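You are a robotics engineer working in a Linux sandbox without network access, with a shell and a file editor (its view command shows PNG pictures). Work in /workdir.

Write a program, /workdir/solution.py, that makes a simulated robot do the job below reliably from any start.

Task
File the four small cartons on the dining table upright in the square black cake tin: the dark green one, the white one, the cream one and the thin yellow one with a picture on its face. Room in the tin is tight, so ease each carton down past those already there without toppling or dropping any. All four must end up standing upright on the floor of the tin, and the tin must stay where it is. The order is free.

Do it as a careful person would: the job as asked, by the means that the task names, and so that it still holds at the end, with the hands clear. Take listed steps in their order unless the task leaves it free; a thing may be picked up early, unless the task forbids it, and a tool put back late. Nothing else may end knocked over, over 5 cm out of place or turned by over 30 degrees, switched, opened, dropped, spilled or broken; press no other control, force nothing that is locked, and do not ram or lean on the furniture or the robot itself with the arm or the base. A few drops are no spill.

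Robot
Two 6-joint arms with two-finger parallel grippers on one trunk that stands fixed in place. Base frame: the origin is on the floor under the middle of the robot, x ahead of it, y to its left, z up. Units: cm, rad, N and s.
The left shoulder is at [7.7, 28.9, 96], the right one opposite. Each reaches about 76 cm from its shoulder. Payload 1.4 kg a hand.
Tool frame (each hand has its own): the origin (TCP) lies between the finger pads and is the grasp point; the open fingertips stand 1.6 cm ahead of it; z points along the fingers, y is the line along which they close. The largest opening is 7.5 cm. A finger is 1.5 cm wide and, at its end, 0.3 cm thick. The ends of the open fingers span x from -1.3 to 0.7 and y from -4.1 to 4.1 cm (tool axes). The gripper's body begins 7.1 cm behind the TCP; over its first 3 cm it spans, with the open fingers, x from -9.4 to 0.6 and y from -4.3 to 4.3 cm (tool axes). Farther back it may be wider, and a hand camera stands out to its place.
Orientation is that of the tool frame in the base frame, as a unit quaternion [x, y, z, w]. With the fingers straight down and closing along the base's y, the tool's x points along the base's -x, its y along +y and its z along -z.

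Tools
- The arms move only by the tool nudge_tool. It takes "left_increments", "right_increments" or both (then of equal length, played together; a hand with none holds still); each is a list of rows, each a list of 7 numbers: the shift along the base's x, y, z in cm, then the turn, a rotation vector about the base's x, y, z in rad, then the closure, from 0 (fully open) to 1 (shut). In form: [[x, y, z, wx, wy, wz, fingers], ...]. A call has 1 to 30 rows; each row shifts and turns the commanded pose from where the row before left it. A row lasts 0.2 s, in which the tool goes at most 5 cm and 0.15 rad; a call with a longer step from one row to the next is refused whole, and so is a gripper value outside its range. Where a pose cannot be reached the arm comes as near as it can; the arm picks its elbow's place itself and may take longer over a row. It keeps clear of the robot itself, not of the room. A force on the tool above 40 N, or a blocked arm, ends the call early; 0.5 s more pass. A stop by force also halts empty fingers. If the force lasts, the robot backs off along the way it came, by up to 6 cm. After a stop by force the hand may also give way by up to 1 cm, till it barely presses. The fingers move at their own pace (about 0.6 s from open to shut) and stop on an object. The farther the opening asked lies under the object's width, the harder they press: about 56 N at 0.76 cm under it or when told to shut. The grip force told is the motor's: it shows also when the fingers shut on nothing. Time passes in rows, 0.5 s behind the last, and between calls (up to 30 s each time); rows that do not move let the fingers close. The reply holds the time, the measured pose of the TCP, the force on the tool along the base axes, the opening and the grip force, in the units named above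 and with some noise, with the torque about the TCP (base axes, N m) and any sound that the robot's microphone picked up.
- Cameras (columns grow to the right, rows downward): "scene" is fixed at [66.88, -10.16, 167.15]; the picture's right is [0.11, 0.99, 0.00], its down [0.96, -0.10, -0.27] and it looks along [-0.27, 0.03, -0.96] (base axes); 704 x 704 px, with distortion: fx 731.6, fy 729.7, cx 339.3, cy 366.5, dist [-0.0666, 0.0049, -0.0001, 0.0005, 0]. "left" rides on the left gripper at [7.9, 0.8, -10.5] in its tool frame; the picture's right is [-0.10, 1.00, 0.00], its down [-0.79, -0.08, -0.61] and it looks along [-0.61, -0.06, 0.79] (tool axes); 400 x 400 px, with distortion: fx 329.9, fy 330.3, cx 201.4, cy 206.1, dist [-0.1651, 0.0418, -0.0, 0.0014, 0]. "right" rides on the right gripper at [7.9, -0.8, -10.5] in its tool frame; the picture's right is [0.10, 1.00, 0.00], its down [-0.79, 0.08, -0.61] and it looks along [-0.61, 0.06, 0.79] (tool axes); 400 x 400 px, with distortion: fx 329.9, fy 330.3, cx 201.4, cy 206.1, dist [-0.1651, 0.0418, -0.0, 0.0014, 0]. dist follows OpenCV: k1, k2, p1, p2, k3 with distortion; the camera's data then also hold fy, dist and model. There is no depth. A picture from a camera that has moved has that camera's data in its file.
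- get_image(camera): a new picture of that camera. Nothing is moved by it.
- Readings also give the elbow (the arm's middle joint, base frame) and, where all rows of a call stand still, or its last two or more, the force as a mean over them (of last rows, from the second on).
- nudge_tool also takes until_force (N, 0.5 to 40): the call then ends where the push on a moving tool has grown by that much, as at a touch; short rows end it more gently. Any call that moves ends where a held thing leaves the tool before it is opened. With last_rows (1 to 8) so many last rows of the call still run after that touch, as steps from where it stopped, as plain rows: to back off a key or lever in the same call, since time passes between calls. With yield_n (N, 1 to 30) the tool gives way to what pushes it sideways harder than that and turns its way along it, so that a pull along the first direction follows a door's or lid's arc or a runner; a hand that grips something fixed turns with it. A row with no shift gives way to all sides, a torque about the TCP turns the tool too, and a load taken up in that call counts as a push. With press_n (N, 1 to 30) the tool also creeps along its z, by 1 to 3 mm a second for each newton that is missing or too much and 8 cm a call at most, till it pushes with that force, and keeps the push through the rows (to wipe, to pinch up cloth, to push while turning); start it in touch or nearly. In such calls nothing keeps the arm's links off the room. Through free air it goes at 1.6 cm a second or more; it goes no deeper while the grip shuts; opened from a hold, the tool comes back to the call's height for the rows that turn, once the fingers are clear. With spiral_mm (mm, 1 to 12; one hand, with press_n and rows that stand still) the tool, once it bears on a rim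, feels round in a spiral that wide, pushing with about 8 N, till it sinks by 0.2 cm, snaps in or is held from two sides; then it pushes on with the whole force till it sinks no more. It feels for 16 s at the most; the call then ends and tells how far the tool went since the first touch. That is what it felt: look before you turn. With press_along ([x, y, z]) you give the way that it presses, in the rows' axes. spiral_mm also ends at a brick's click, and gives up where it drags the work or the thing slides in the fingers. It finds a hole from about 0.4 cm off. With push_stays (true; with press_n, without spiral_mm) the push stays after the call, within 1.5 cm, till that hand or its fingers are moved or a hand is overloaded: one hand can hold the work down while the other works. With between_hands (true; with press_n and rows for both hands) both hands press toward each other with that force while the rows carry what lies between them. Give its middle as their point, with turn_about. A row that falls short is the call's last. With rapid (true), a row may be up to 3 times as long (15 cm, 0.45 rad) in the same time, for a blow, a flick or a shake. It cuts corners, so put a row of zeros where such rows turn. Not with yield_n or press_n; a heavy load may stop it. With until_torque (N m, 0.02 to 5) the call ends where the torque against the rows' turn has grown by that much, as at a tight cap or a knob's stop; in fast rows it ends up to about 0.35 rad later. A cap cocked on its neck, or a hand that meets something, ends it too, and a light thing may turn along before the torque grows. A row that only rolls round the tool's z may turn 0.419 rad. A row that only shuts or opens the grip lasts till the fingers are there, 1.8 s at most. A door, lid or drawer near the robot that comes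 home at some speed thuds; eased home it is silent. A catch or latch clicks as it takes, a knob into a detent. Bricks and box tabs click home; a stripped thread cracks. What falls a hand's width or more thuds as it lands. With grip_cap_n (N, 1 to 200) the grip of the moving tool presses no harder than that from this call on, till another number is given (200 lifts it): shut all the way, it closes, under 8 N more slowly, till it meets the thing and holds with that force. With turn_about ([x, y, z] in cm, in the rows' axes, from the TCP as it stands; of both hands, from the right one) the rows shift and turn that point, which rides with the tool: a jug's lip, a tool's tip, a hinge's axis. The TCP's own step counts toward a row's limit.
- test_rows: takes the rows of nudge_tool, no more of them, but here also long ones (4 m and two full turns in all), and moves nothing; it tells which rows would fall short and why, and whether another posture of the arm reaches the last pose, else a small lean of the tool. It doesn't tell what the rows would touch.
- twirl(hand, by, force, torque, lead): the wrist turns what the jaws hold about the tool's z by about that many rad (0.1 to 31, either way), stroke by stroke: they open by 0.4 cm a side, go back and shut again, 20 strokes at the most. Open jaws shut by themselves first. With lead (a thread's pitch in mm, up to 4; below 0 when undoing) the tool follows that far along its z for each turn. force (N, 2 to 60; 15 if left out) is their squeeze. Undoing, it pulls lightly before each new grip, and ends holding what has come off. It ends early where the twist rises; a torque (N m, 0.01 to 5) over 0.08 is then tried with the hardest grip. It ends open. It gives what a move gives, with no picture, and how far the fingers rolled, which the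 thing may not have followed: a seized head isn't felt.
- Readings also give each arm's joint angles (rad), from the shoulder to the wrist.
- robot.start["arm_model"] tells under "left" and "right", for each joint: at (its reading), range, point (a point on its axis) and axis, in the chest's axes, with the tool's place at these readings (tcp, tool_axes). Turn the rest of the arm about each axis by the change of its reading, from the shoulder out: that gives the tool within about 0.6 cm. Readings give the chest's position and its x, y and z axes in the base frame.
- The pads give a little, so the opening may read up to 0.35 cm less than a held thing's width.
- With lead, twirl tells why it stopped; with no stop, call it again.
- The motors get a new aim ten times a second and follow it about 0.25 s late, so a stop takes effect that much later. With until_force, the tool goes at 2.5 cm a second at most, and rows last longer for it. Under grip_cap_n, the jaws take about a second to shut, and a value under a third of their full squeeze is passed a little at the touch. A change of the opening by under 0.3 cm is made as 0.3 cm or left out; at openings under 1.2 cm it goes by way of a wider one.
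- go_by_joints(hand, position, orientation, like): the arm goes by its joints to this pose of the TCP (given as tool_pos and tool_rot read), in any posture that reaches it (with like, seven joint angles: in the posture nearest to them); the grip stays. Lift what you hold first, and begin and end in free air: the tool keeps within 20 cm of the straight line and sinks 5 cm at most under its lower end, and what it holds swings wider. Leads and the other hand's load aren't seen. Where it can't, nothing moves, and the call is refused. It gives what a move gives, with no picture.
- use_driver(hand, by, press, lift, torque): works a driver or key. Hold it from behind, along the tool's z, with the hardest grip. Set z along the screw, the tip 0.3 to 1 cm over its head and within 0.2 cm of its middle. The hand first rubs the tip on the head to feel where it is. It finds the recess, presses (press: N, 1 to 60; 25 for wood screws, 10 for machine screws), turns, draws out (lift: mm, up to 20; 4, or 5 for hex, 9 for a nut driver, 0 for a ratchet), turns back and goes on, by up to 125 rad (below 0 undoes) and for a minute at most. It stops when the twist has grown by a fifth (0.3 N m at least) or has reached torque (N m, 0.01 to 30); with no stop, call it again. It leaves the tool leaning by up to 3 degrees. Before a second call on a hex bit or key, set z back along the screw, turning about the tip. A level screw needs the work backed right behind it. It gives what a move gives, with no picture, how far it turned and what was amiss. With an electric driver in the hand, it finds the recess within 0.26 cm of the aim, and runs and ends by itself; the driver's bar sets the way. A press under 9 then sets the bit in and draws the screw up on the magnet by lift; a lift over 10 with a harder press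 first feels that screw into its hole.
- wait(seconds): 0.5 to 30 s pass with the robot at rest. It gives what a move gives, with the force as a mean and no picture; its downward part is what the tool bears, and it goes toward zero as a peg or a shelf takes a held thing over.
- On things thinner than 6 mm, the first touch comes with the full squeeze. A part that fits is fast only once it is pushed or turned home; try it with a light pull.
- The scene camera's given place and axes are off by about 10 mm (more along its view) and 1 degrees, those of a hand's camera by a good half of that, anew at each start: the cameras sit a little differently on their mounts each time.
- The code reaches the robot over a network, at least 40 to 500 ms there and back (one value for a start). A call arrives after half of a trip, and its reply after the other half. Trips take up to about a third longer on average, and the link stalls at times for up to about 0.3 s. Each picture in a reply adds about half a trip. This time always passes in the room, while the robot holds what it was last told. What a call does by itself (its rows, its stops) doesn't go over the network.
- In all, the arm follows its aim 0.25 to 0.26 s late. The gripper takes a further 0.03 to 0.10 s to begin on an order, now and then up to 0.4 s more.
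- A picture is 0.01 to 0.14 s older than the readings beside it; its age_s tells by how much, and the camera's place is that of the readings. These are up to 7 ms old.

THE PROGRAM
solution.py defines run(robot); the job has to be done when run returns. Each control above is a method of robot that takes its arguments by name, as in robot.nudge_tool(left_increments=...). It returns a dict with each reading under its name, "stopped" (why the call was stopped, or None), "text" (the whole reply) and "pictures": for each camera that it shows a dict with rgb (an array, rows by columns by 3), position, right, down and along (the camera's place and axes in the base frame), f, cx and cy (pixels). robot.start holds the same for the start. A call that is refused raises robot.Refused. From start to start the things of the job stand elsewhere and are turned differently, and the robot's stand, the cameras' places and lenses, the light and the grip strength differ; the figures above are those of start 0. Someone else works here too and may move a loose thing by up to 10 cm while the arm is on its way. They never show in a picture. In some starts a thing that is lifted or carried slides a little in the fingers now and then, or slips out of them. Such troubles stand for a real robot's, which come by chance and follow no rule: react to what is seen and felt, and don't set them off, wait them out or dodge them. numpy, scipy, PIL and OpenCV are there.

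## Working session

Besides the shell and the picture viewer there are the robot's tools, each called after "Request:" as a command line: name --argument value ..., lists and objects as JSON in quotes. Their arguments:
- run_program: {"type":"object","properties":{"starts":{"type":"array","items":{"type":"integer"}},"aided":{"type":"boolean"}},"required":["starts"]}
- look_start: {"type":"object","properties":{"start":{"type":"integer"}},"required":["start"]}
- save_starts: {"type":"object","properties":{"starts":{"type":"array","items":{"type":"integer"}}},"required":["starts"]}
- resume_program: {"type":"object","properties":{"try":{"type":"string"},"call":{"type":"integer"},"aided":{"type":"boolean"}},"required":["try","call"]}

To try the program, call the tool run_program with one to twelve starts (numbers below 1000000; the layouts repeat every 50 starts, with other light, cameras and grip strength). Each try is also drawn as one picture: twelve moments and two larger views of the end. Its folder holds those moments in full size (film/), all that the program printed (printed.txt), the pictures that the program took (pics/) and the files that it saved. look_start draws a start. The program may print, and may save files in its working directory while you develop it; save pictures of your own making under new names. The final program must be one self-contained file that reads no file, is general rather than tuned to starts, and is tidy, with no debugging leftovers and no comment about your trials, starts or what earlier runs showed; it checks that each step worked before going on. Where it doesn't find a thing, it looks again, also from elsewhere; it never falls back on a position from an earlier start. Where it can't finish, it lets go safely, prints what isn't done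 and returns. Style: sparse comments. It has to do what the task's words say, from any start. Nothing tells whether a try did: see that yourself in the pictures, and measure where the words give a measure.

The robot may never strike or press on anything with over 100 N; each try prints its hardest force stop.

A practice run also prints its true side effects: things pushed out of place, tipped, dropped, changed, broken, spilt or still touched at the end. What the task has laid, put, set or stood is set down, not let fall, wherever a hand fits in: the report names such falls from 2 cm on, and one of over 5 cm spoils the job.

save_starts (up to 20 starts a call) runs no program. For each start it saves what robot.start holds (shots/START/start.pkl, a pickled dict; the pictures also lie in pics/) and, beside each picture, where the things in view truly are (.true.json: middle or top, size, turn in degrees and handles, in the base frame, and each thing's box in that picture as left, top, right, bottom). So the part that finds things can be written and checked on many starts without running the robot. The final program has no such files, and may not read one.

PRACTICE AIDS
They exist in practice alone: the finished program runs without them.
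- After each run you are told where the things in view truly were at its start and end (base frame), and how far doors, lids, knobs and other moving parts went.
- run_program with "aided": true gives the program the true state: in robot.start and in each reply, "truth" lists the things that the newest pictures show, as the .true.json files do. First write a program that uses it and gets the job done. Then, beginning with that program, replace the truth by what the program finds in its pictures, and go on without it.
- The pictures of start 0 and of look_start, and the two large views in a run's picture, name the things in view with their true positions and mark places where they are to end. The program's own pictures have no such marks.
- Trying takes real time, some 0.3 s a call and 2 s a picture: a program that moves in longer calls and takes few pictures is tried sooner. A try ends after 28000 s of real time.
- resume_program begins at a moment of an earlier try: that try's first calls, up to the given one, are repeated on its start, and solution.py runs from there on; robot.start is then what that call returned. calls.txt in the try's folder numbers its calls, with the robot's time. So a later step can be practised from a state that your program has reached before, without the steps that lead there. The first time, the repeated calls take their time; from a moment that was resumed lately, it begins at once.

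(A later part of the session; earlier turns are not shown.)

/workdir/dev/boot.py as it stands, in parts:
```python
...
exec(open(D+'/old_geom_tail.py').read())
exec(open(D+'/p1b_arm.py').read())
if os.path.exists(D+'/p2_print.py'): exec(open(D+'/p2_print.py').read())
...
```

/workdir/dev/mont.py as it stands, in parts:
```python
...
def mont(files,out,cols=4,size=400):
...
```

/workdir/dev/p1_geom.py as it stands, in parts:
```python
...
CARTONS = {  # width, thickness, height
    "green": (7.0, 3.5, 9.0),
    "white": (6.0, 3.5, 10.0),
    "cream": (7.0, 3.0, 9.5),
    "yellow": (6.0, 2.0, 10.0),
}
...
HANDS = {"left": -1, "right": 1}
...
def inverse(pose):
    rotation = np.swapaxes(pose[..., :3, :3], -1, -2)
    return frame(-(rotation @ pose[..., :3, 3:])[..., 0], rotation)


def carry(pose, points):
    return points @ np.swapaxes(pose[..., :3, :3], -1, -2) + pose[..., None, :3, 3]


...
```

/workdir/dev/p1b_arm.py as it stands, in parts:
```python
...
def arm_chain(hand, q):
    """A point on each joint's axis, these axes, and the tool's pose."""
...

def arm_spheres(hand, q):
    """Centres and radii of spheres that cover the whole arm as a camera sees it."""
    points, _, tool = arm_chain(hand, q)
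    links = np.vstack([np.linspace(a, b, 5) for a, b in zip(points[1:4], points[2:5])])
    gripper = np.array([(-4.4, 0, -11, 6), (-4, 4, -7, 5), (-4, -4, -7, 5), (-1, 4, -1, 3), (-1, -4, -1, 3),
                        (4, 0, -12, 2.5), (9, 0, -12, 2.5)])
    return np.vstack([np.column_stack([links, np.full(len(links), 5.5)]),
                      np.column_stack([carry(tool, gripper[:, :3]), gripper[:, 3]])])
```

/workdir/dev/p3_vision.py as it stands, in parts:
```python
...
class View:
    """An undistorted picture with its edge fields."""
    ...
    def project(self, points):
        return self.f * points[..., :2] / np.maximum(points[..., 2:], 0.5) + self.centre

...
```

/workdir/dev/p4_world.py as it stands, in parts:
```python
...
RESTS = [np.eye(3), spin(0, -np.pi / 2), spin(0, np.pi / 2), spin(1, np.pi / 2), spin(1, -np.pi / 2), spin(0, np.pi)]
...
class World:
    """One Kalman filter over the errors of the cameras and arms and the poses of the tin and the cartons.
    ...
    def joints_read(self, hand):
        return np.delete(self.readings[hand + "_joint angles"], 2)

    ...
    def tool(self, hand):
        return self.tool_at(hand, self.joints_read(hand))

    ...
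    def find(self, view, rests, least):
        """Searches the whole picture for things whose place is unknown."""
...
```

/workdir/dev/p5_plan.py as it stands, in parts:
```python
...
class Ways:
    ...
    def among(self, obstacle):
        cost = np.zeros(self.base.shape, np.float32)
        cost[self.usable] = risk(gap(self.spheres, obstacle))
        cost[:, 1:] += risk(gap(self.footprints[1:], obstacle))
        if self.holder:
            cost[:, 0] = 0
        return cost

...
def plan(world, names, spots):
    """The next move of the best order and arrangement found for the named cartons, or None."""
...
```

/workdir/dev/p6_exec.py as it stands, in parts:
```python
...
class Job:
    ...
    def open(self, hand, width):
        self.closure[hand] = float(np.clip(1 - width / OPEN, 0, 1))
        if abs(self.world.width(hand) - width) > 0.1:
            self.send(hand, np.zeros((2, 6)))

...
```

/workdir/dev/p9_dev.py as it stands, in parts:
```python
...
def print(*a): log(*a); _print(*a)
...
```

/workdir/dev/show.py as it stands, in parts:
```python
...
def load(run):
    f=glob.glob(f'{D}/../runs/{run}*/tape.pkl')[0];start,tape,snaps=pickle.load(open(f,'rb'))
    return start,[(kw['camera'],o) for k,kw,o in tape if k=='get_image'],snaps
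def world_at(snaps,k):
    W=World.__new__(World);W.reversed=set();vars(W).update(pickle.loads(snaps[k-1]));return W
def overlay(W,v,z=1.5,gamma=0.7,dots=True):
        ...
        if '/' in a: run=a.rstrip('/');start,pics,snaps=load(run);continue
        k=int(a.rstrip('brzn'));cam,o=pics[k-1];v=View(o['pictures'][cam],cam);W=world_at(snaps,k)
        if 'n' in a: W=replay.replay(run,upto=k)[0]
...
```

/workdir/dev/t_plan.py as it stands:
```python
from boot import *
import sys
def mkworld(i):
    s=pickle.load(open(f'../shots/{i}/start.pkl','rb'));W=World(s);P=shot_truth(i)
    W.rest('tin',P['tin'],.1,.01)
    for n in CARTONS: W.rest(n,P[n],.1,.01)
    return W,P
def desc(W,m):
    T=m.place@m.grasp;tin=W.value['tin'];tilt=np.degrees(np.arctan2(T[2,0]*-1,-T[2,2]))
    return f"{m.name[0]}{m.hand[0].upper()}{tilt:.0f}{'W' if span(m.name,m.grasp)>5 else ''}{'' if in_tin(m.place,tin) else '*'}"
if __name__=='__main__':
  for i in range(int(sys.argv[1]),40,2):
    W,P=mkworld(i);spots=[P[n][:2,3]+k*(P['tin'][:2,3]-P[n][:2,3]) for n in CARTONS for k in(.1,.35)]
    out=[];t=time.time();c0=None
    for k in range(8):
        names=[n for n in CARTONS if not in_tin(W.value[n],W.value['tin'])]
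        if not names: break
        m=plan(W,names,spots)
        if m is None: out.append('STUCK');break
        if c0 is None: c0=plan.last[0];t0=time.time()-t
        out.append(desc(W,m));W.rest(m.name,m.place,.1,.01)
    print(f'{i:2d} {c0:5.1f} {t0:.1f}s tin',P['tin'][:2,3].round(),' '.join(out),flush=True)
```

```bash
cd /workdir/runs; ls -d 010*; ls -la 010_start55 010_start52 2>&1 | head -30; tail -5 010_start55/calls.txt; cat 010_start55/printed.txt; free -m; dmesg 2>/dev/null | tail -5; cat /sys/fs/cgroup/memory.peak /sys/fs/cgroup/memory.max /sys/fs/cgroup/memory.events 2>/dev/null; for r in 61 57; do grep -B2 -A3 Setback 010_start$r/log.txt | cut -c1-170 | head -24; done
```

```text
010_start52
010_start54
010_start55
010_start56
010_start57
010_start59
010_start60
010_start61
010_start62
010_start63
010_start64
010_start65
010_start52:
total 88
drwxr-xr-x  4 agent agent  4096 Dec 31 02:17 .
drwxr-xr-x 26 agent agent  4096 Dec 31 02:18 ..
drwxr-xr-x  2 agent agent  4096 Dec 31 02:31 .link
drwxr-xr-x  2 agent agent  4096 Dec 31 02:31 pics
-rw-r--r--  1 agent agent     0 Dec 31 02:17 printed.txt
-rw-r--r--  1 agent agent 70733 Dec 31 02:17 solution.py

010_start55:
total 1176
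drwxr-xr-x  4 agent agent    4096 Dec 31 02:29 .
drwxr-xr-x 26 agent agent    4096 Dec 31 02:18 ..
-rw-r--r--  1 agent agent     484 Jan  1  1970 calls.txt
drwxr-xr-x  2 agent agent    4096 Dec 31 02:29 film
-rw-r--r--  1 agent agent 1104599 Jan  1  1970 film.png
drwxr-xr-x  2 agent agent    4096 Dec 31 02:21 pics
-rw-r--r--  1 agent agent      42 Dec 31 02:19 printed.txt
-rw-r--r--  1 agent agent   70733 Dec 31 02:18 solution.py
20 55.5 s get_image
21 62.3 s nudge_tool
22 63.7 s nudge_tool
23 64.9 s nudge_tool
24 72.1 s get_image
Setback: the white one isn't where it was
               total        used        free      shared  buff/cache   available
Mem:            3984         318        3476          13         411        3666
Swap:              0           0           0
   settle 1 [ 0.11 -0.28  0.25 -0.13 -0.47  0.13]
  look scene #29 t=316 w92/100(0.0,0) c84/84(0.1,1) t64/146(0.0,0) g0/31(0.0,0)!
Setback: the green one isn't where it was
   route left up 1.3 to [ 30.    44.   103.12] (+1.1)
  look scene #30 t=327 c87/130(0.1,0) w88/119(0.0,0) t81/231(0.0,0) y89/110(0.0,0)
   found green 0.96 at [51.6  6.2 80.6] up [0. 0. 1.]
--
   settle 0 [ 0.16  0.12  0.    0.    0.69 -0.08]
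  look scene #33 t=346 w91/99(0.0,0) c92/76(0.0,0) t63/152(0.0,0) g6/32(0.0,0)!
Setback: the green one isn't where it was
   route left up 2.8 to [ 30.    44.   102.74] (+0.7)
  look scene #34 t=356 c87/130(0.0,0) w88/119(0.0,0) t81/231(0.0,0) y89/110(0.0,0)
   found green 0.96 at [51.6  6.2 80.6] up [0. 0. 1.]
--
   settle 0 [ 0.07  0.11  0.    0.06  0.96 -0.42]
  look scene #37 t=374 w89/99(0.0,0) c92/75(0.0,0) t62/152(0.0,0) g6/31(0.0,0)!
Setback: the green one isn't where it was
   route left up 2.8 to [ 30.    44.   102.74] (+0.7)
  look scene #38 t=384 c87/130(0.0,0) w88/119(0.0,0) t81/231(0.0,0) y89/110(0.0,0)
   found green 0.96 at [51.6  6.2 80.6] up [0. 0. 1.]
--
   settle 0 [ 0.16  0.3   0.    0.26  1.09 -0.21]
  look scene #41 t=403 w90/98(0.0,0) c92/74(0.0,0) t63/151(0.0,0) g5/32(0.0,0)!
Setback: the green one isn't where it was
   settle 0 [ 0.13  0.05  0.45 -0.12 -0.5   0.6 ]
  look scene #27 t=260 g81/196(0.0,0) y86/196(0.0,0) w89/148(0.0,0) t85/306(0.0,0) c15/27(0.0,0)!
Setback: the cream one isn't where it was
   route right up 0.0 to [ 30.   -44.   103.23] (+1.2)
  look scene #28 t=269 g81/196(0.0,0) y87/196(0.0,0) w88/148(0.0,0) t85/306(0.0,0)
   found cream 0.90 at [ 65.9 -12.8  80.7] up [ 0. -0.  1.]
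--
   settle 0 [ 0.1  -0.05  0.24 -0.26  0.01  0.68]
  look scene #31 t=286 g80/197(0.0,0) y87/196(0.0,0) w89/148(0.0,0) t85/306(0.0,0) c6/27(0.0,0)!
Setback: the cream one isn't where it was
   route right up 0.0 to [ 30.   -44.   103.23] (+1.2)
  look scene #32 t=295 g81/197(0.0,0) y87/196(0.0,0) w88/148(0.0,0) t85/306(0.0,0)
   found cream 0.90 at [ 65.9 -12.9  80.8] up [ 0. -0.  1.]
```

```bash
cd /workdir/dev; export OMP_NUM_THREADS=1 OPENBLAS_NUM_THREADS=1; cat > /tmp/m.py <<'E'
import sys,resource;sys.path.insert(0,'/workdir/dev')
from t_plan import *
rss=lambda:resource.getrusage(0).ru_maxrss//1024
print('base',rss());W,P=mkworld(5);s=pickle.load(open('/workdir/shots/5/start.pkl','rb'));X=World(s);v=View(s['pictures']['scene']);X.find(v,RESTS[:1],.6);print('find',rss())
spots=[P[n][:2,3]+k*(P['tin'][:2,3]-P[n][:2,3]) for n in CARTONS for k in(.1,.35)]
for k in range(5):
    t=time.time();plan(W,list(CARTONS),spots);print('plan',rss(),time.time()-t,[w.spheres.nbytes>>20 for w in plan.last[2].values()],[w.base.shape for w in plan.last[2].values()],[w.among.cache_info().currsize for w in plan.last[2].values()])
E
python3 /tmp/m.py | grep -v found; cat > /tmp/e.py <<'E'
import sys;sys.path.insert(0,'/workdir/dev')
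from show import *
ims=[]
for run,k,on in eval(sys.argv[1]):
    start,pics,snaps=load(run);cam,o=pics[k-1];v=View(o['pictures'][cam],cam);W=world_at(snaps,k)
    z=2;im=overlay(W,v,z);C=inverse(W.value['scene'])
    for h in HANDS:
        for s in arm_spheres(h,W.joints_read(h)):
            p=carry(C,s[None,:3]);u=v.project(p)[0]*z;cv2.circle(im,(int(u[0]),int(u[1])),int(s[3]*v.f/p[0,2]*z),(0,255,0),1)
    c=v.project(carry(C,W.tool(on)[None,:3,3]))[0];x,y=np.maximum(((c-(170,230))*z).astype(int),0);ims.append(np.ascontiguousarray(im[y:y+680,x:x+680]))
mont.mont(ims,D+'/../view/a.png',2,680)
E
python3 /tmp/e.py "[('010_start61',29,'left'),('010_start57',27,'right')]"
```

```text
base 79
find 229
plan 280 2.3701670169830322 [4, 4, 4, 4] [(164, 181), (164, 181), (164, 181), (164, 181)] [137, 137, 137, 137]
plan 362 2.3064653873443604 [4, 4, 4, 4] [(164, 181), (164, 181), (164, 181), (164, 181)] [137, 137, 137, 137]
plan 444 2.313725709915161 [4, 4, 4, 4] [(164, 181), (164, 181), (164, 181), (164, 181)] [137, 137, 137, 137]
plan 526 2.323716878890991 [4, 4, 4, 4] [(164, 181), (164, 181), (164, 181), (164, 181)] [137, 137, 137, 137]
plan 608 2.3649277687072754 [4, 4, 4, 4] [(164, 181), (164, 181), (164, 181), (164, 181)] [137, 137, 137, 137]
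```

View /workdir/view/a.png

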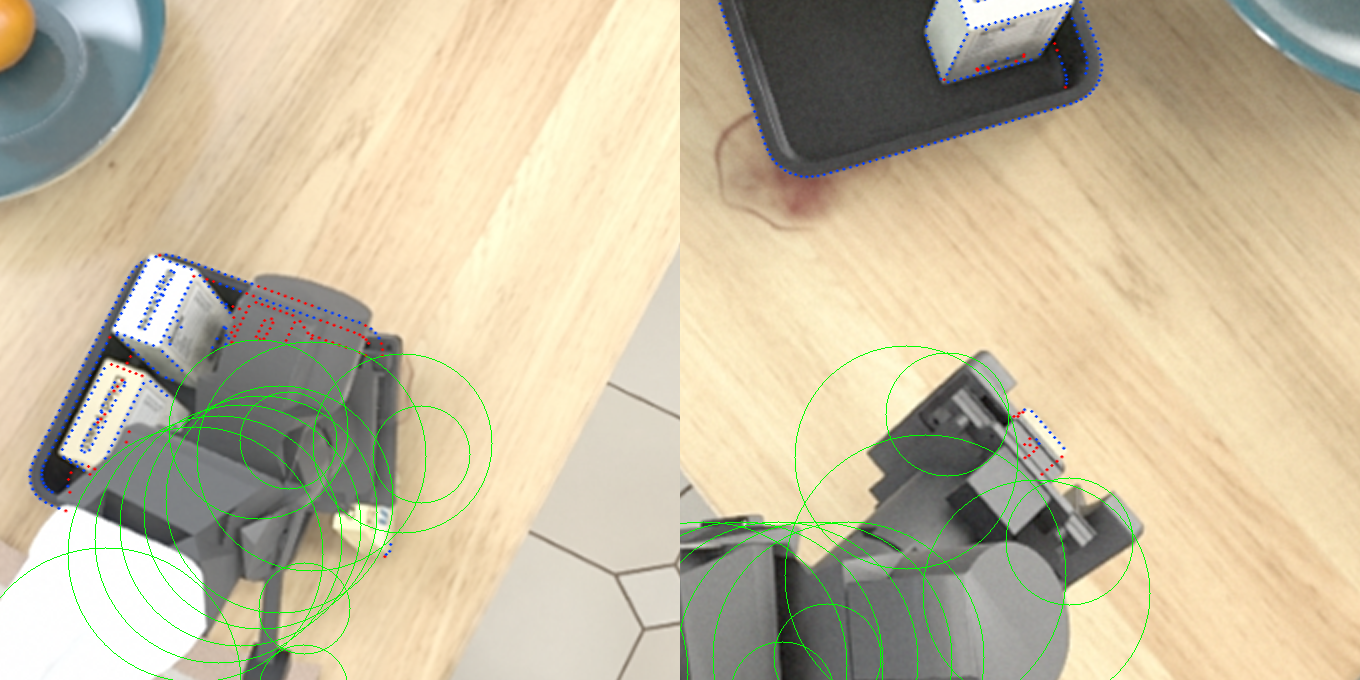

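```bash
cd /workdir/dev; export OMP_NUM_THREADS=1 OPENBLAS_NUM_THREADS=1; python3 - <<'E'
s=open('p1b_arm.py').read()
a=s.index("def arm_spheres")
s=s[:a]+'''def arm_spheres(hand, q):
    """Centres and radii of spheres that cover the whole arm as a camera sees it."""
    points, axes, tool = arm_chain(hand, q)
    links = [np.linspace(a, b, 7) for a, b in zip(points[1:3], points[2:4])]
    links = np.vstack(links + [points[4] - HANDS[hand] * axes[4] * [[0], [3], [6]], (points[3] + points[4]) / 2])
    rack = [(x, y, -8, 3.8) for x in (-1, -4.5, -8) for y in (-5.5, -1.8, 1.8, 5.5)]
    fingers = [(x, y, z, 2.8) for x, z in ((0, 0), (-1, -4), (-4, -4)) for y in (-4, -2, 2, 4)]
    gripper = np.array(rack + fingers + [(-4.4, 0, -12, 5.5), (2.5, 0, -12, 2.5), (6, 0, -12, 2.5), (9, 0, -12, 3.3)])
    return np.vstack([np.column_stack([links, np.full(len(links), 6)]),
                      np.column_stack([carry(tool, gripper[:, :3]), gripper[:, 3]])])
'''
open('p1b_arm.py','w').write(s)
E
cat > /tmp/e.py <<'E'
import sys;sys.path.insert(0,'/workdir/dev')
from show import *
ims=[];rng=np.random.default_rng(int(sys.argv[1]))
for run in ['010_start61','010_start54','010_start56','010_start57','010_start60','010_start63']:
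  start,pics,snaps=load(run);ks=[k+1 for k in range(1,len(pics)-1) if pics[k][0]=='scene' and pics[k+1][0]!='scene' and max(pics[k][1][h+'_tool_pos'][0] for h in HANDS)>33]
  for k in rng.choice(ks,2,replace=False):
    cam,o=pics[k-1];v=View(o['pictures'][cam],cam);W=world_at(snaps,k);on=pics[k][0]
    z=1;im=overlay(W,v,z,dots=False);C=inverse(W.value['scene']);m=np.zeros(im.shape[:2],np.uint8)
    for h in HANDS:
        for s in arm_spheres(h,W.joints_read(h)):
            p=carry(C,s[None,:3]);u=v.project(p)[0]*z;cv2.circle(m,(int(u[0]),int(u[1])),int(s[3]*v.f/p[0,2]*z),255,-1)
    cv2.drawContours(im,cv2.findContours(m,cv2.RETR_LIST,cv2.CHAIN_APPROX_NONE)[0],-1,(0,255,0),1)
    c=v.project(carry(C,W.tool(on)[None,:3,3]))[0];x,y=np.clip(((c-(200,150))*z).astype(int),0,336);ims.append(np.ascontiguousarray(im[y:y+400,x:x+400]))
mont.mont(ims,D+'/../view/a.png',4,380)
E
python3 /tmp/e.py 0
```

```text
Traceback (most recent call last):
  File "/tmp/e.py", line 5, in <module>
    start,pics,snaps=load(run);ks=[k+1 for k in range(1,len(pics)-1) if pics[k][0]=='scene' and pics[k+1][0]!='scene' and max(pics[k][1][h+'_tool_pos'][0] for h in HANDS)>33]
                                                                                                                          ~~~^^^^^^^^^^^^^^^^^^^^^^^^^^^^^^^^^^^^^^^^^^^^^
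  File "/tmp/e.py", line 5, in <genexpr>
    start,pics,snaps=load(run);ks=[k+1 for k in range(1,len(pics)-1) if pics[k][0]=='scene' and pics[k+1][0]!='scene' and max(pics[k][1][h+'_tool_pos'][0] for h in HANDS)>33]
                                                                                                                              ~~~~~~~~~~^^^^^^^^^^^^^^^
KeyError: 'left_tool_pos'
```

View /workdir/view/a.png

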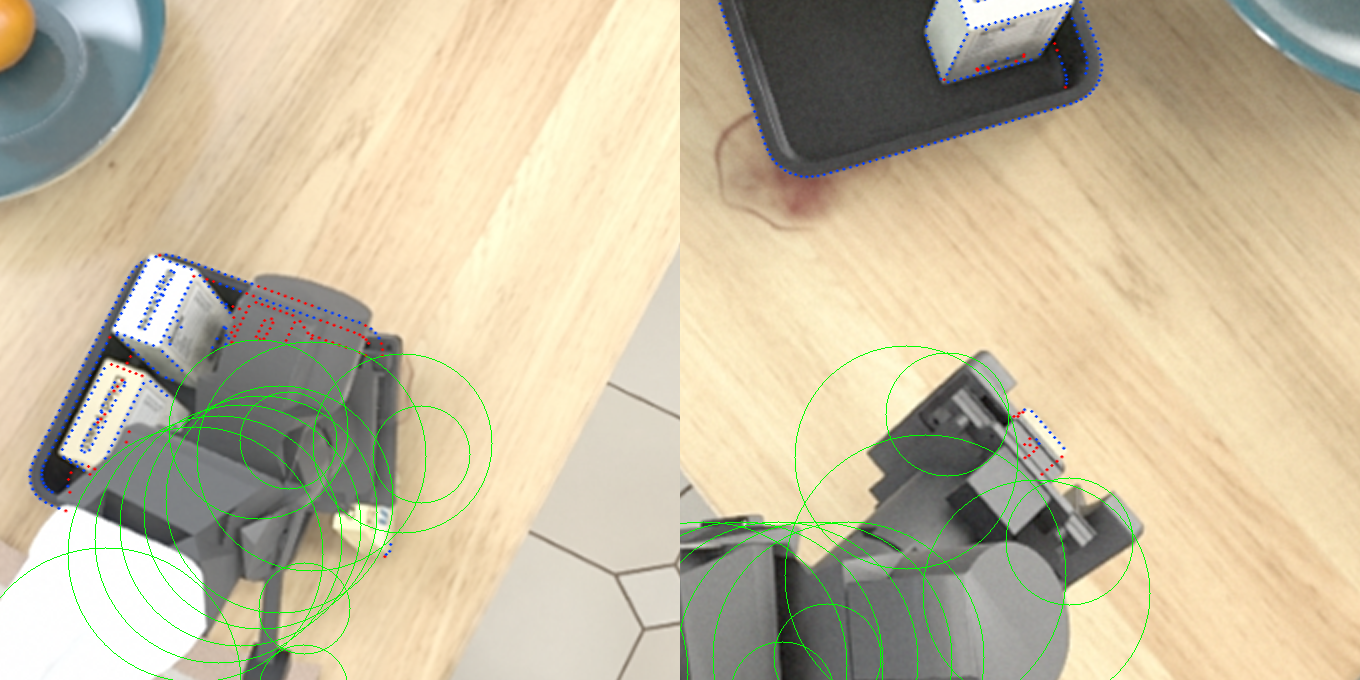

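```bash
cd /workdir/dev; export OMP_NUM_THREADS=1 OPENBLAS_NUM_THREADS=1; sed -i "s/ and max(pics\[k\]\[1\]\[h+'_tool_pos'\]\[0\] for h in HANDS)>33\]/ and max(world_at(snaps,k+1).readings[h+'_tool_pos'][0] for h in HANDS)>33]/" /tmp/e.py; python3 /tmp/e.py 0
```

```text
(no output)
```

View /workdir/view/a.png

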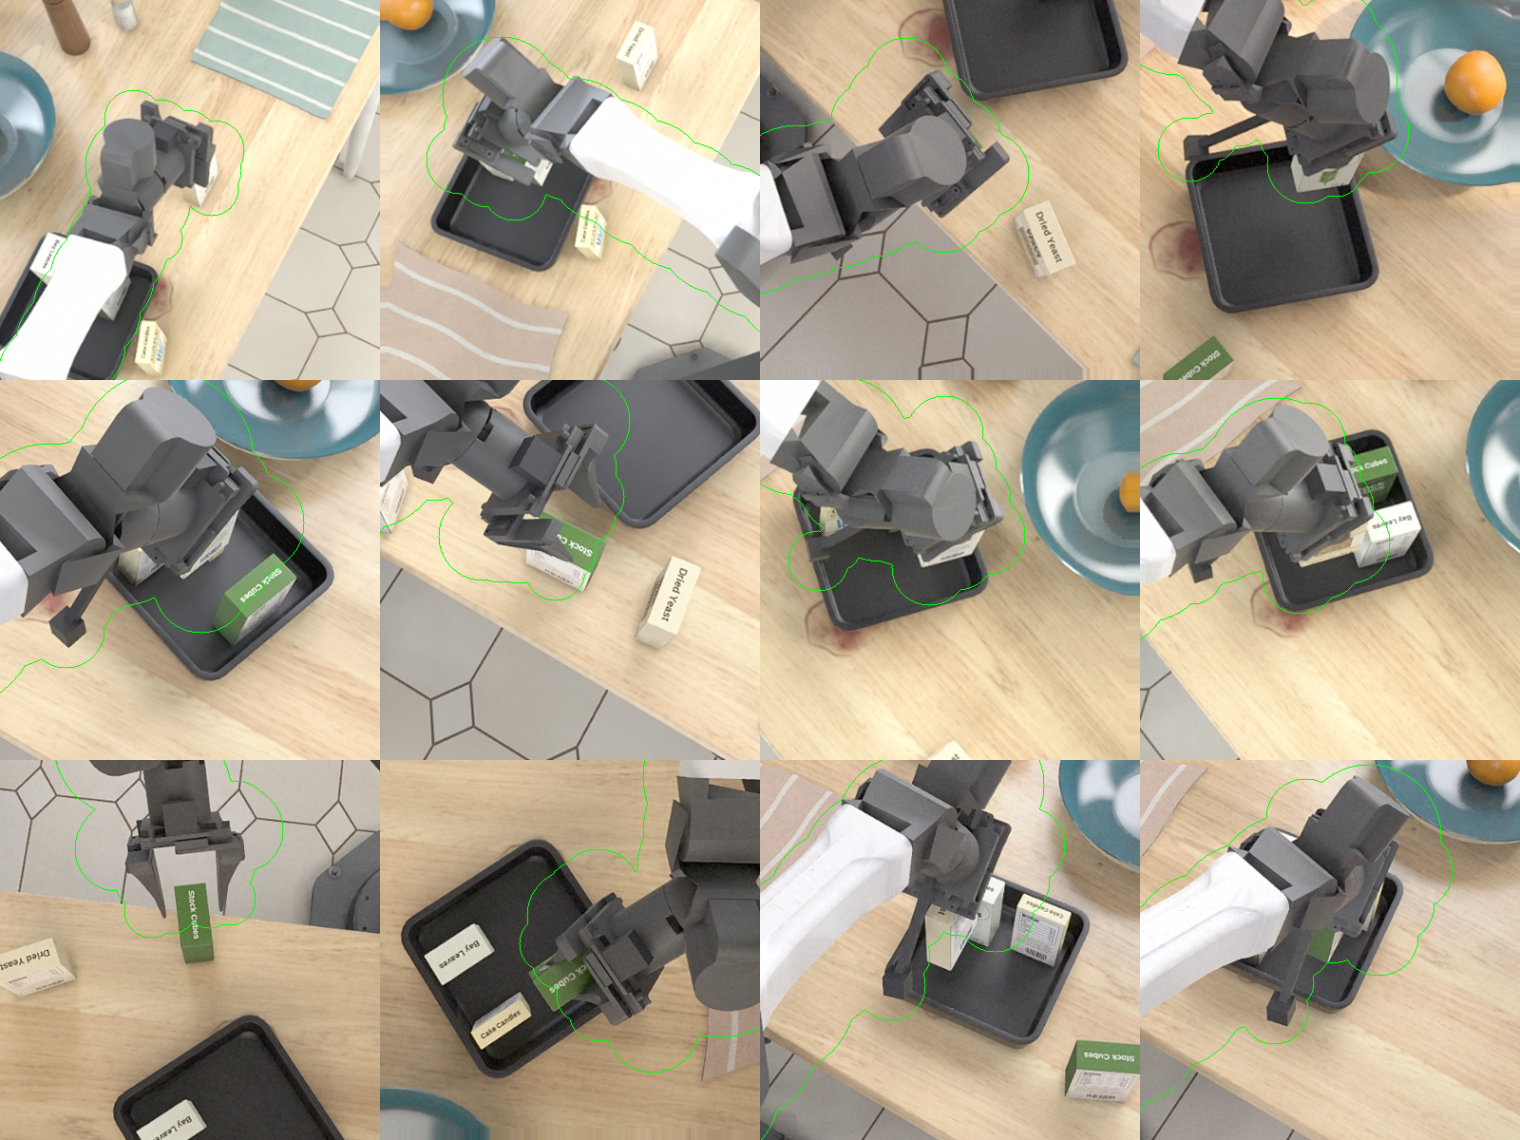

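```bash
cd /workdir/dev; export OMP_NUM_THREADS=1 OPENBLAS_NUM_THREADS=1; sed -i 's/axes\[4\] \* \[\[0\], \[3\], \[6\]\]/axes[4] * [[0], [3.5], [7]]/' p1b_arm.py; for r in 61 54 56 57 60 63; do echo == $r; grep -E "loose|flip|MOVED|SOUND|release|MOVE " ../runs/010_start$r/log.txt | cut -c1-110 | uniq | awk '/^MOVE/{m=$2" "$3" "$5" "$7;next} /release/{print m,$0;next} {print}' | head -14; done; python3 replay.py 010_start{61,54,56,57,60,63} | grep -v -E "found|loose|flip"
```

```text
== 61
white left 30 3.5    release at [ 4.41 -4.96 -0.1 ] lean [-1.82 -0.29] F [3.1, -1.3, 5.8]
green right 40 7.0    release at [-3.08 -3.94  0.03] lean [-0.35 -1.54] F [-0.3, -0.2, 2.4]
cream left 70 3.0    release at [4.23 3.59 0.1 ] lean [-1.24 -0.79] F [-2.1, 0.4, 3.4]
== 54
white left 40 3.5    release at [4.94 3.82 0.15] lean [ 0.84 -0.31] F [1.0, -0.7, 2.3]
green right 50 3.5    release at [ 0.48 -3.69 -0.07] lean [-1.03 -0.27] F [-0.2, -0.7, 2.7]
yellow left 30 2.0    release at [-4.4   4.26  0.07] lean [-0.26  0.13] F [-0.4, -0.9, 3.6]
cream right 40 7.0    release at [-5.77 -3.89  0.03] lean [-0.07  0.61] F [-0.7, -0.5, 3.7]
== 56
green right 60 3.5    release at [ 0.16 -5.84 -0.06] lean [-0.41  0.29] F [-5.3, -1.5, 2.9]
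yellow left 70 2.0    release at [2.3  4.3  0.02] lean [-0.56 -0.52] F [-0.2, 0.7, 2.4]
cream right 60 3.0    release at [-3.63  6.02  0.07] lean [-1.02 -0.19] F [1.8, 1.3, 1.5]
white right 50 3.5    release at [-4.21 -0.06 -0.06] lean [-0.64  0.18] F [0.4, 0.2, 2.9]
== 57
green left 40 3.5    release at [ 4.29  3.63 -0.02] lean [ 0.72 -0.39] F [-0.2, 0.2, 2.3]
yellow left 30 2.0    release at [-4.29  4.32 -0.  ] lean [ 0.15 -0.04] F [0.4, -1.2, 4.2]
white left 50 3.5    release at [ 4.81 -4.05  0.03] lean [-0.79  0.58] F [3.3, -2.3, 4.0]
   loose cream [ 0.42  0.04 -0.15  0.   -0.03 -0.01] q 0.73 -> 0.82
   loose cream [-0.03 -0.    0.32 -0.    0.02 -0.  ] q 0.82 -> 0.90
cream right 50 3.0    release at [-3.64 -3.94  0.17] lean [0.9  0.48] F [4.5, 3.8, 1.0]
== 60
yellow left 40 2.0    release at [ 4.35 -5.17 -0.04] lean [-1.71  0.37] F [-0.1, 0.1, 4.4]
white left 50 3.5    release at [-3.82 -5.02  0.08] lean [ 1.39 -0.17] F [1.8, 0.1, 3.7]
green right 60 3.5    release at [3.98 3.97 0.01] lean [0.09 0.16] F [-4.7, -4.7, 2.3]
cream right 50 3.0    release at [-3.88  3.65  0.12] lean [0.89 0.55] F [0.8, -0.3, 2.7]
== 63
yellow left 40 2.0    release at [ 4.44 -4.65  0.  ] lean [-0.45  0.05] F [0.7, -0.9, 2.3]
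white left 30 3.5    release at [4.03 3.78 0.05] lean [1.06 0.27] F [2.4, -0.1, 4.0]
cream right 30 3.0    release at [-3.42  3.98 -0.03] lean [-1.39  0.25] F [1.8, 1.5, 3.0]
green right 40 3.5    release at [-3.87 -4.11  0.04] lean [-0.54  0.43] F [-3.4, -1.9, 4.1]
010_start61 held xy rms 0.23 max 0.39@7 z 0.28 yaw 1 | free xy rms 0.11 max 0.24@13 z 0.12 yaw 1 missed 
010_start54 held xy rms 0.17 max 0.45@7 z 0.33 yaw 0 | free xy rms 0.09 max 0.20@19 z 0.08 yaw 1 missed 34t
010_start56 held xy rms 0.16 max 0.28@16 z 0.30 yaw 1 | free xy rms 0.09 max 0.22@19 z 0.06 yaw 1 missed 32y
010_start57 held xy rms 0.26 max 0.51@7 z 0.26 yaw 1 | free xy rms 0.18 max 0.34@6 z 0.08 yaw 1 missed 
010_start60 held xy rms 0.17 max 0.27@7 z 0.40 yaw 1 | free xy rms 0.12 max 0.18@3 z 0.07 yaw 1 missed 
010_start63 held xy rms 0.21 max 0.38@14 z 0.52 yaw 1 | free xy rms 0.15 max 0.30@1 z 0.07 yaw 1 missed 
```

```bash
cd /workdir/dev; ls -la; wc -l p*.py; cat build.py; cat p0_head.py p1_geom.py p1b_arm.py
```

```text
total 155748
drwxr-xr-x 3 agent agent     4096 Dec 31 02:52 .
drwxr-xr-x 8 agent agent     4096 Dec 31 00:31 ..
-rw-r--r-- 1 agent agent 98623106 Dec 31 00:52 G.pkl
-rw-r--r-- 1 agent agent     5355 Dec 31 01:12 boot.py
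-rw-r--r-- 1 agent agent      519 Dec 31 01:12 build.py
-rw-r--r-- 1 agent agent  4069675 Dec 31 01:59 cache.pkl
-rw-r--r-- 1 agent agent      445 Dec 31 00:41 cam.py
-rw-r--r-- 1 agent agent     2564 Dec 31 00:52 errm.py
-rw-r--r-- 1 agent agent     1527 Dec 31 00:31 explore_base.py
-rw-r--r-- 1 agent agent 51414264 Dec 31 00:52 faces.pkl
-rw-r--r-- 1 agent agent     1061 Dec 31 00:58 fing.py
-rw-r--r-- 1 agent agent     2736 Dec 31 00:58 fing2.py
-rw-r--r-- 1 agent agent   131923 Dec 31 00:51 fit_004_start0.pkl
-rw-r--r-- 1 agent agent   131903 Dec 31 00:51 fit_004_start11.pkl
-rw-r--r-- 1 agent agent   131987 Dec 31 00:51 fit_004_start36.pkl
-rw-r--r-- 1 agent agent     1311 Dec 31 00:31 kin.py
-rw-r--r-- 1 agent agent      808 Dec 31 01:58 mk_cache.py
-rw-r--r-- 1 agent agent     3683 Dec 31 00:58 mkatlas.py
-rw-r--r-- 1 agent agent      616 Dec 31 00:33 mont.py
drwxr-xr-x 2 agent agent     4096 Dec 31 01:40 old
-rw-r--r-- 1 agent agent      443 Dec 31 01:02 old_geom_tail.py
-rw-r--r-- 1 agent agent      292 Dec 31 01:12 p0_head.py
-rw-r--r-- 1 agent agent     3044 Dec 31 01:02 p1_geom.py
-rw-r--r-- 1 agent agent     3866 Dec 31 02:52 p1b_arm.py
-rw-r--r-- 1 agent agent     4500 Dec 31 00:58 p2_print.py
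-rw-r--r-- 1 agent agent     7506 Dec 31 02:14 p3_vision.py
-rw-r--r-- 1 agent agent     6307 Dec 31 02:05 p3b_fit.py
-rw-r--r-- 1 agent agent    14728 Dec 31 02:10 p4_world.py
-rw-r--r-- 1 agent agent    13319 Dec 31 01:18 p5_plan.py
-rw-r--r-- 1 agent agent    14923 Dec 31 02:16 p6_exec.py
-rw-r--r-- 1 agent agent     2469 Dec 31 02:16 p9_dev.py
-rw-r--r-- 1 agent agent  1036658 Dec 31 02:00 prof.pkl
-rw-r--r-- 1 agent agent     1567 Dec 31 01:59 prof.py
-rw-r--r-- 1 agent agent     3153 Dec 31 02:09 replay.py
-rw-r--r-- 1 agent agent     2491 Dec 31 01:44 show.py
-rw-r--r-- 1 agent agent     1302 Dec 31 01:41 t_det.py
-rw-r--r-- 1 agent agent     1552 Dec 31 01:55 t_find.py
-rw-r--r-- 1 agent agent      652 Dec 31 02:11 t_par.py
-rw-r--r-- 1 agent agent     1070 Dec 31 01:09 t_plan.py
-rw-r--r-- 1 agent agent     1287 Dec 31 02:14 t_stress.py
-rw-r--r-- 1 agent agent     1327 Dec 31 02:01 t_tin.py
-rw-r--r-- 1 agent agent     1293 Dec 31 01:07 t_world.py
-rw-r--r-- 1 agent agent  3725950 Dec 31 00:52 tex.pkl
-rw-r--r-- 1 agent agent     2114 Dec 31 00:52 tex.py
   11 p0_head.py
   90 p1_geom.py
   64 p1b_arm.py
   55 p2_print.py
  144 p3_vision.py
  107 p3b_fit.py
  276 p4_world.py
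  257 p5_plan.py
  306 p6_exec.py
   49 p9_dev.py
   29 prof.py
 1388 total
import sys,os
D=os.path.dirname(os.path.abspath(__file__))
final='final' in sys.argv
head=open(D+'/p0_head.py').read()
parts=[open(f'{D}/{p}.py').read().strip('\n') for p in['p1_geom','p1b_arm','p2_print','p3_vision','p3b_fit','p4_world','p5_plan','p6_exec']]
s=head.rstrip('\n')+'\n\n'+'\n\n\n'.join(parts)+'\n'
if final:
    s=''.join(l for l in s.splitlines(True) if not l.rstrip().endswith('# DEV'))
else:
    s+=open(D+'/p9_dev.py').read()
open(D+'/../solution.py','w').write(s);print(len(s.splitlines()),'lines')
"""Files four cartons upright in a cake tin. Lengths are in cm, poses are 4 x 4 matrices."""
import base64
import collections
import functools
import itertools
import zlib

import cv2
import numpy as np
from scipy.spatial import ConvexHull
from scipy.spatial.transform import Rotation, Slerp
TABLE = 76.0
TIN_HALF, TIN_INNER, TIN_FLAT, TIN_RIM, TIN_FLOOR = 10.1, 9.1, 8.4, 4.6, 0.4
CARTONS = {  # width, thickness, height
    "green": (7.0, 3.5, 9.0),
    "white": (6.0, 3.5, 10.0),
    "cream": (7.0, 3.0, 9.5),
    "yellow": (6.0, 2.0, 10.0),
}
HALF = {name: np.array(size) / 2 for name, size in CARTONS.items()}
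HANDS = {"left": -1, "right": 1}
OPEN = 7.5
UP = np.array([0.0, 0.0, 1.0])


# ---------------------------------------------------------------- geometry

def frame(position, rotation=np.eye(3)):
    position, rotation = np.asarray(position, float), np.asarray(rotation, float)
    pose = np.zeros(np.broadcast_shapes(position.shape[:-1], rotation.shape[:-2]) + (4, 4))
    pose[..., :3, :3], pose[..., :3, 3], pose[..., 3, 3] = rotation, position, 1
    return pose


def inverse(pose):
    rotation = np.swapaxes(pose[..., :3, :3], -1, -2)
    return frame(-(rotation @ pose[..., :3, 3:])[..., 0], rotation)


def carry(pose, points):
    return points @ np.swapaxes(pose[..., :3, :3], -1, -2) + pose[..., None, :3, 3]


def turn(vector):
    return cv2.Rodrigues(np.asarray(vector, float))[0]


def turn_vector(rotation):
    return Rotation.from_matrix(rotation).as_rotvec()


def spin(axis, angle):
    angle = np.asarray(angle, float)
    i, j = (axis + 1) % 3, (axis + 2) % 3
    rotation = np.zeros(angle.shape + (3, 3))
    rotation[..., axis, axis] = 1
    rotation[..., i, i] = rotation[..., j, j] = np.cos(angle)
    rotation[..., j, i], rotation[..., i, j] = np.sin(angle), -np.sin(angle)
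    return rotation


def moved(pose, change):
    """The pose shifted along and turned about its own axes."""
    return pose @ frame(change[:3], turn(change[3:]))


def twists(pose):
    """The motion, about the outer origin, that each of the six small changes of a pose makes."""
    rotation = pose[:3, :3]
    return np.block([[rotation, np.cross(pose[:3, 3], rotation.T).T], [np.zeros((3, 3)), rotation]])


def nudged(pose, change):
    """The pose shifted along and turned about the outer axes."""
    return frame(pose[:3, 3] + change[:3], turn(change[3:]) @ pose[:3, :3])


def difference(pose, reference):
    return np.r_[pose[:3, 3] - reference[:3, 3], turn_vector(pose[:3, :3] @ reference[:3, :3].T)]


def unit(vectors):
    return vectors / (np.linalg.norm(vectors, axis=-1, keepdims=True) + 1e-12)


def corners(low, high):
    return np.array(list(itertools.product(*zip(low, high))), float)


def solid(points):
    """Bounding planes (outward normal, offset) of the convex hull of the points."""
    return np.unique(ConvexHull(points).equations.round(5), axis=0)


def blocked(points, eye, planes):
    """Which lines of sight from the eye to the points pass through the solid."""
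    near, far = planes[:, :3] @ eye + planes[:, 3], points @ planes[:, :3].T + planes[:, 3]
    crossing = near / np.where(near == far, 1e-9, near - far)
    enter = np.where(near > 0, np.where(far < 0, crossing, 2), 0).max(1)
    leave = np.where((near <= 0) & (far > 0), crossing, 1).min(1)
    return enter < leave
# ---------------------------------------------------------------- the robot's build

UPPER_ARM, FOREARM, BEND = 26.4, np.hypot(24.5, 6.0), np.arctan2(6.0, 24.5)
JOINT_LOW = np.array([-2.583, -1.536, BEND + 0.05, -1.536, 0.035, -2.059])
JOINT_HIGH = np.array([3.019, 2.059, 3.054, 1.536, 3.107, 2.059])
FINGER_OUTLINE = np.array([(-4.45, 0, -4), (-2.8, 0, -1.5), (-1.86, 0, 0), (-1.11, 0, 0.9), (-0.44, 0, 1.6),
                           (0.65, 0, 1.6), (0.65, 0.26, 1.6), (0.7, 0.41, 0.6), (0.75, 0.51, -0.4),
                           (0.83, 0.9, -2), (0.96, 1.83, -4.5)])


def arm_chain(hand, q):
    """A point on each joint's axis, these axes, and the tool's pose."""
    side = HANDS[hand]
    links = (((6, -30 * side, 96), 2, side, 0), ((2, 0, 0), 1, 1, 0), ((0, 0, UPPER_ARM), 1, 1, np.pi / 2),
             ((24.5, 0, 6), 1, 1, 0), ((7.4, 0, 0), 2, -side, np.pi / 2), ((0, 0, 0), 0, side, 0))
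    pose, points, axes = np.eye(4), [], []
    for angle, (offset, axis, sense, zero) in zip(q, links):
        pose = pose @ frame(offset, spin(axis, sense * (angle - zero)))
        points.append(pose[:3, 3])
        axes.append(sense * pose[:3, axis])
    return np.array(points), np.array(axes), pose @ frame((16.63, 0, -4.4), spin(1, np.pi / 2))


def arm_joints(hand, poses):
    """Joint angles for tool poses, and the reach that is left to spare."""
    side, x, y, z = HANDS[hand], *np.moveaxis(poses[..., :3, :3], -1, 0)
    wrist = poses[..., :3, 3] - 16.63 * z - 4.4 * x - (6, -30 * side, 96)
    yaw = np.arctan2(wrist[..., 1], wrist[..., 0])
    ahead, aside, down = np.moveaxis((z[..., None, :] @ spin(2, yaw))[..., 0, :] * (1, 1, -1), -1, 0)
    pitch = np.arctan2(down, ahead)
    normal = (spin(2, yaw) @ spin(1, pitch))[..., 2]
    roll = np.arctan2((y * normal).sum(-1), -(x * normal).sum(-1))
    out = np.hypot(wrist[..., 0], wrist[..., 1]) - 2 - 7.4 * np.cos(pitch)
    rise = wrist[..., 2] + 7.4 * np.sin(pitch)
    bend = np.arccos(np.clip((out ** 2 + rise ** 2 - UPPER_ARM ** 2 - FOREARM ** 2) / (2 * UPPER_ARM * FOREARM), -1, 1))
    shoulder = np.arctan2(out, rise) - np.arctan2(FOREARM * np.sin(bend), UPPER_ARM + FOREARM * np.cos(bend))
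    q = np.stack([side * yaw, shoulder, bend + BEND, pitch - shoulder - bend - BEND + np.pi / 2,
                  np.pi / 2 - side * np.arcsin(np.clip(aside, -1, 1)), side * roll], -1)
    return q, UPPER_ARM + FOREARM - np.hypot(out, rise)


def pointing(position, heading, tilt):
    """A tool pose that closes level, with the fingers tilted from straight down toward the heading."""
    return frame(position, spin(2, heading) @ spin(1, np.pi - np.asarray(tilt)))


def gripper_solids(width):
    """The two fingers and the rack they run on, as corner points in the tool frame."""
    sections = ((1.8, -0.7, 0.8, 0.45), (-5.6, -6.8, 1.1, 2.4))
    finger = np.array([(x, width / 2 + y, z) for z, back, front, thick in sections
                       for x in (back, front) for y in (0.1, thick)])
    return [finger, finger * (1, -1, 1), corners((-9.4, -8, -10), (1.1, 8, -5.9))]


def arm_spheres(hand, q):
    """Centres and radii of spheres that cover the whole arm as a camera sees it."""
    points, axes, tool = arm_chain(hand, q)
    links = [np.linspace(a, b, 7) for a, b in zip(points[1:3], points[2:4])]
    links = np.vstack(links + [points[4] - HANDS[hand] * axes[4] * [[0], [3.5], [7]], (points[3] + points[4]) / 2])
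    rack = [(x, y, -8, 3.8) for x in (-1, -4.5, -8) for y in (-5.5, -1.8, 1.8, 5.5)]
    fingers = [(x, y, z, 2.8) for x, z in ((0, 0), (-1, -4), (-4, -4)) for y in (-4, -2, 2, 4)]
    gripper = np.array(rack + fingers + [(-4.4, 0, -12, 5.5), (2.5, 0, -12, 2.5), (6, 0, -12, 2.5), (9, 0, -12, 3.3)])
    return np.vstack([np.column_stack([links, np.full(len(links), 6)]),
                      np.column_stack([carry(tool, gripper[:, :3]), gripper[:, 3]])])
```

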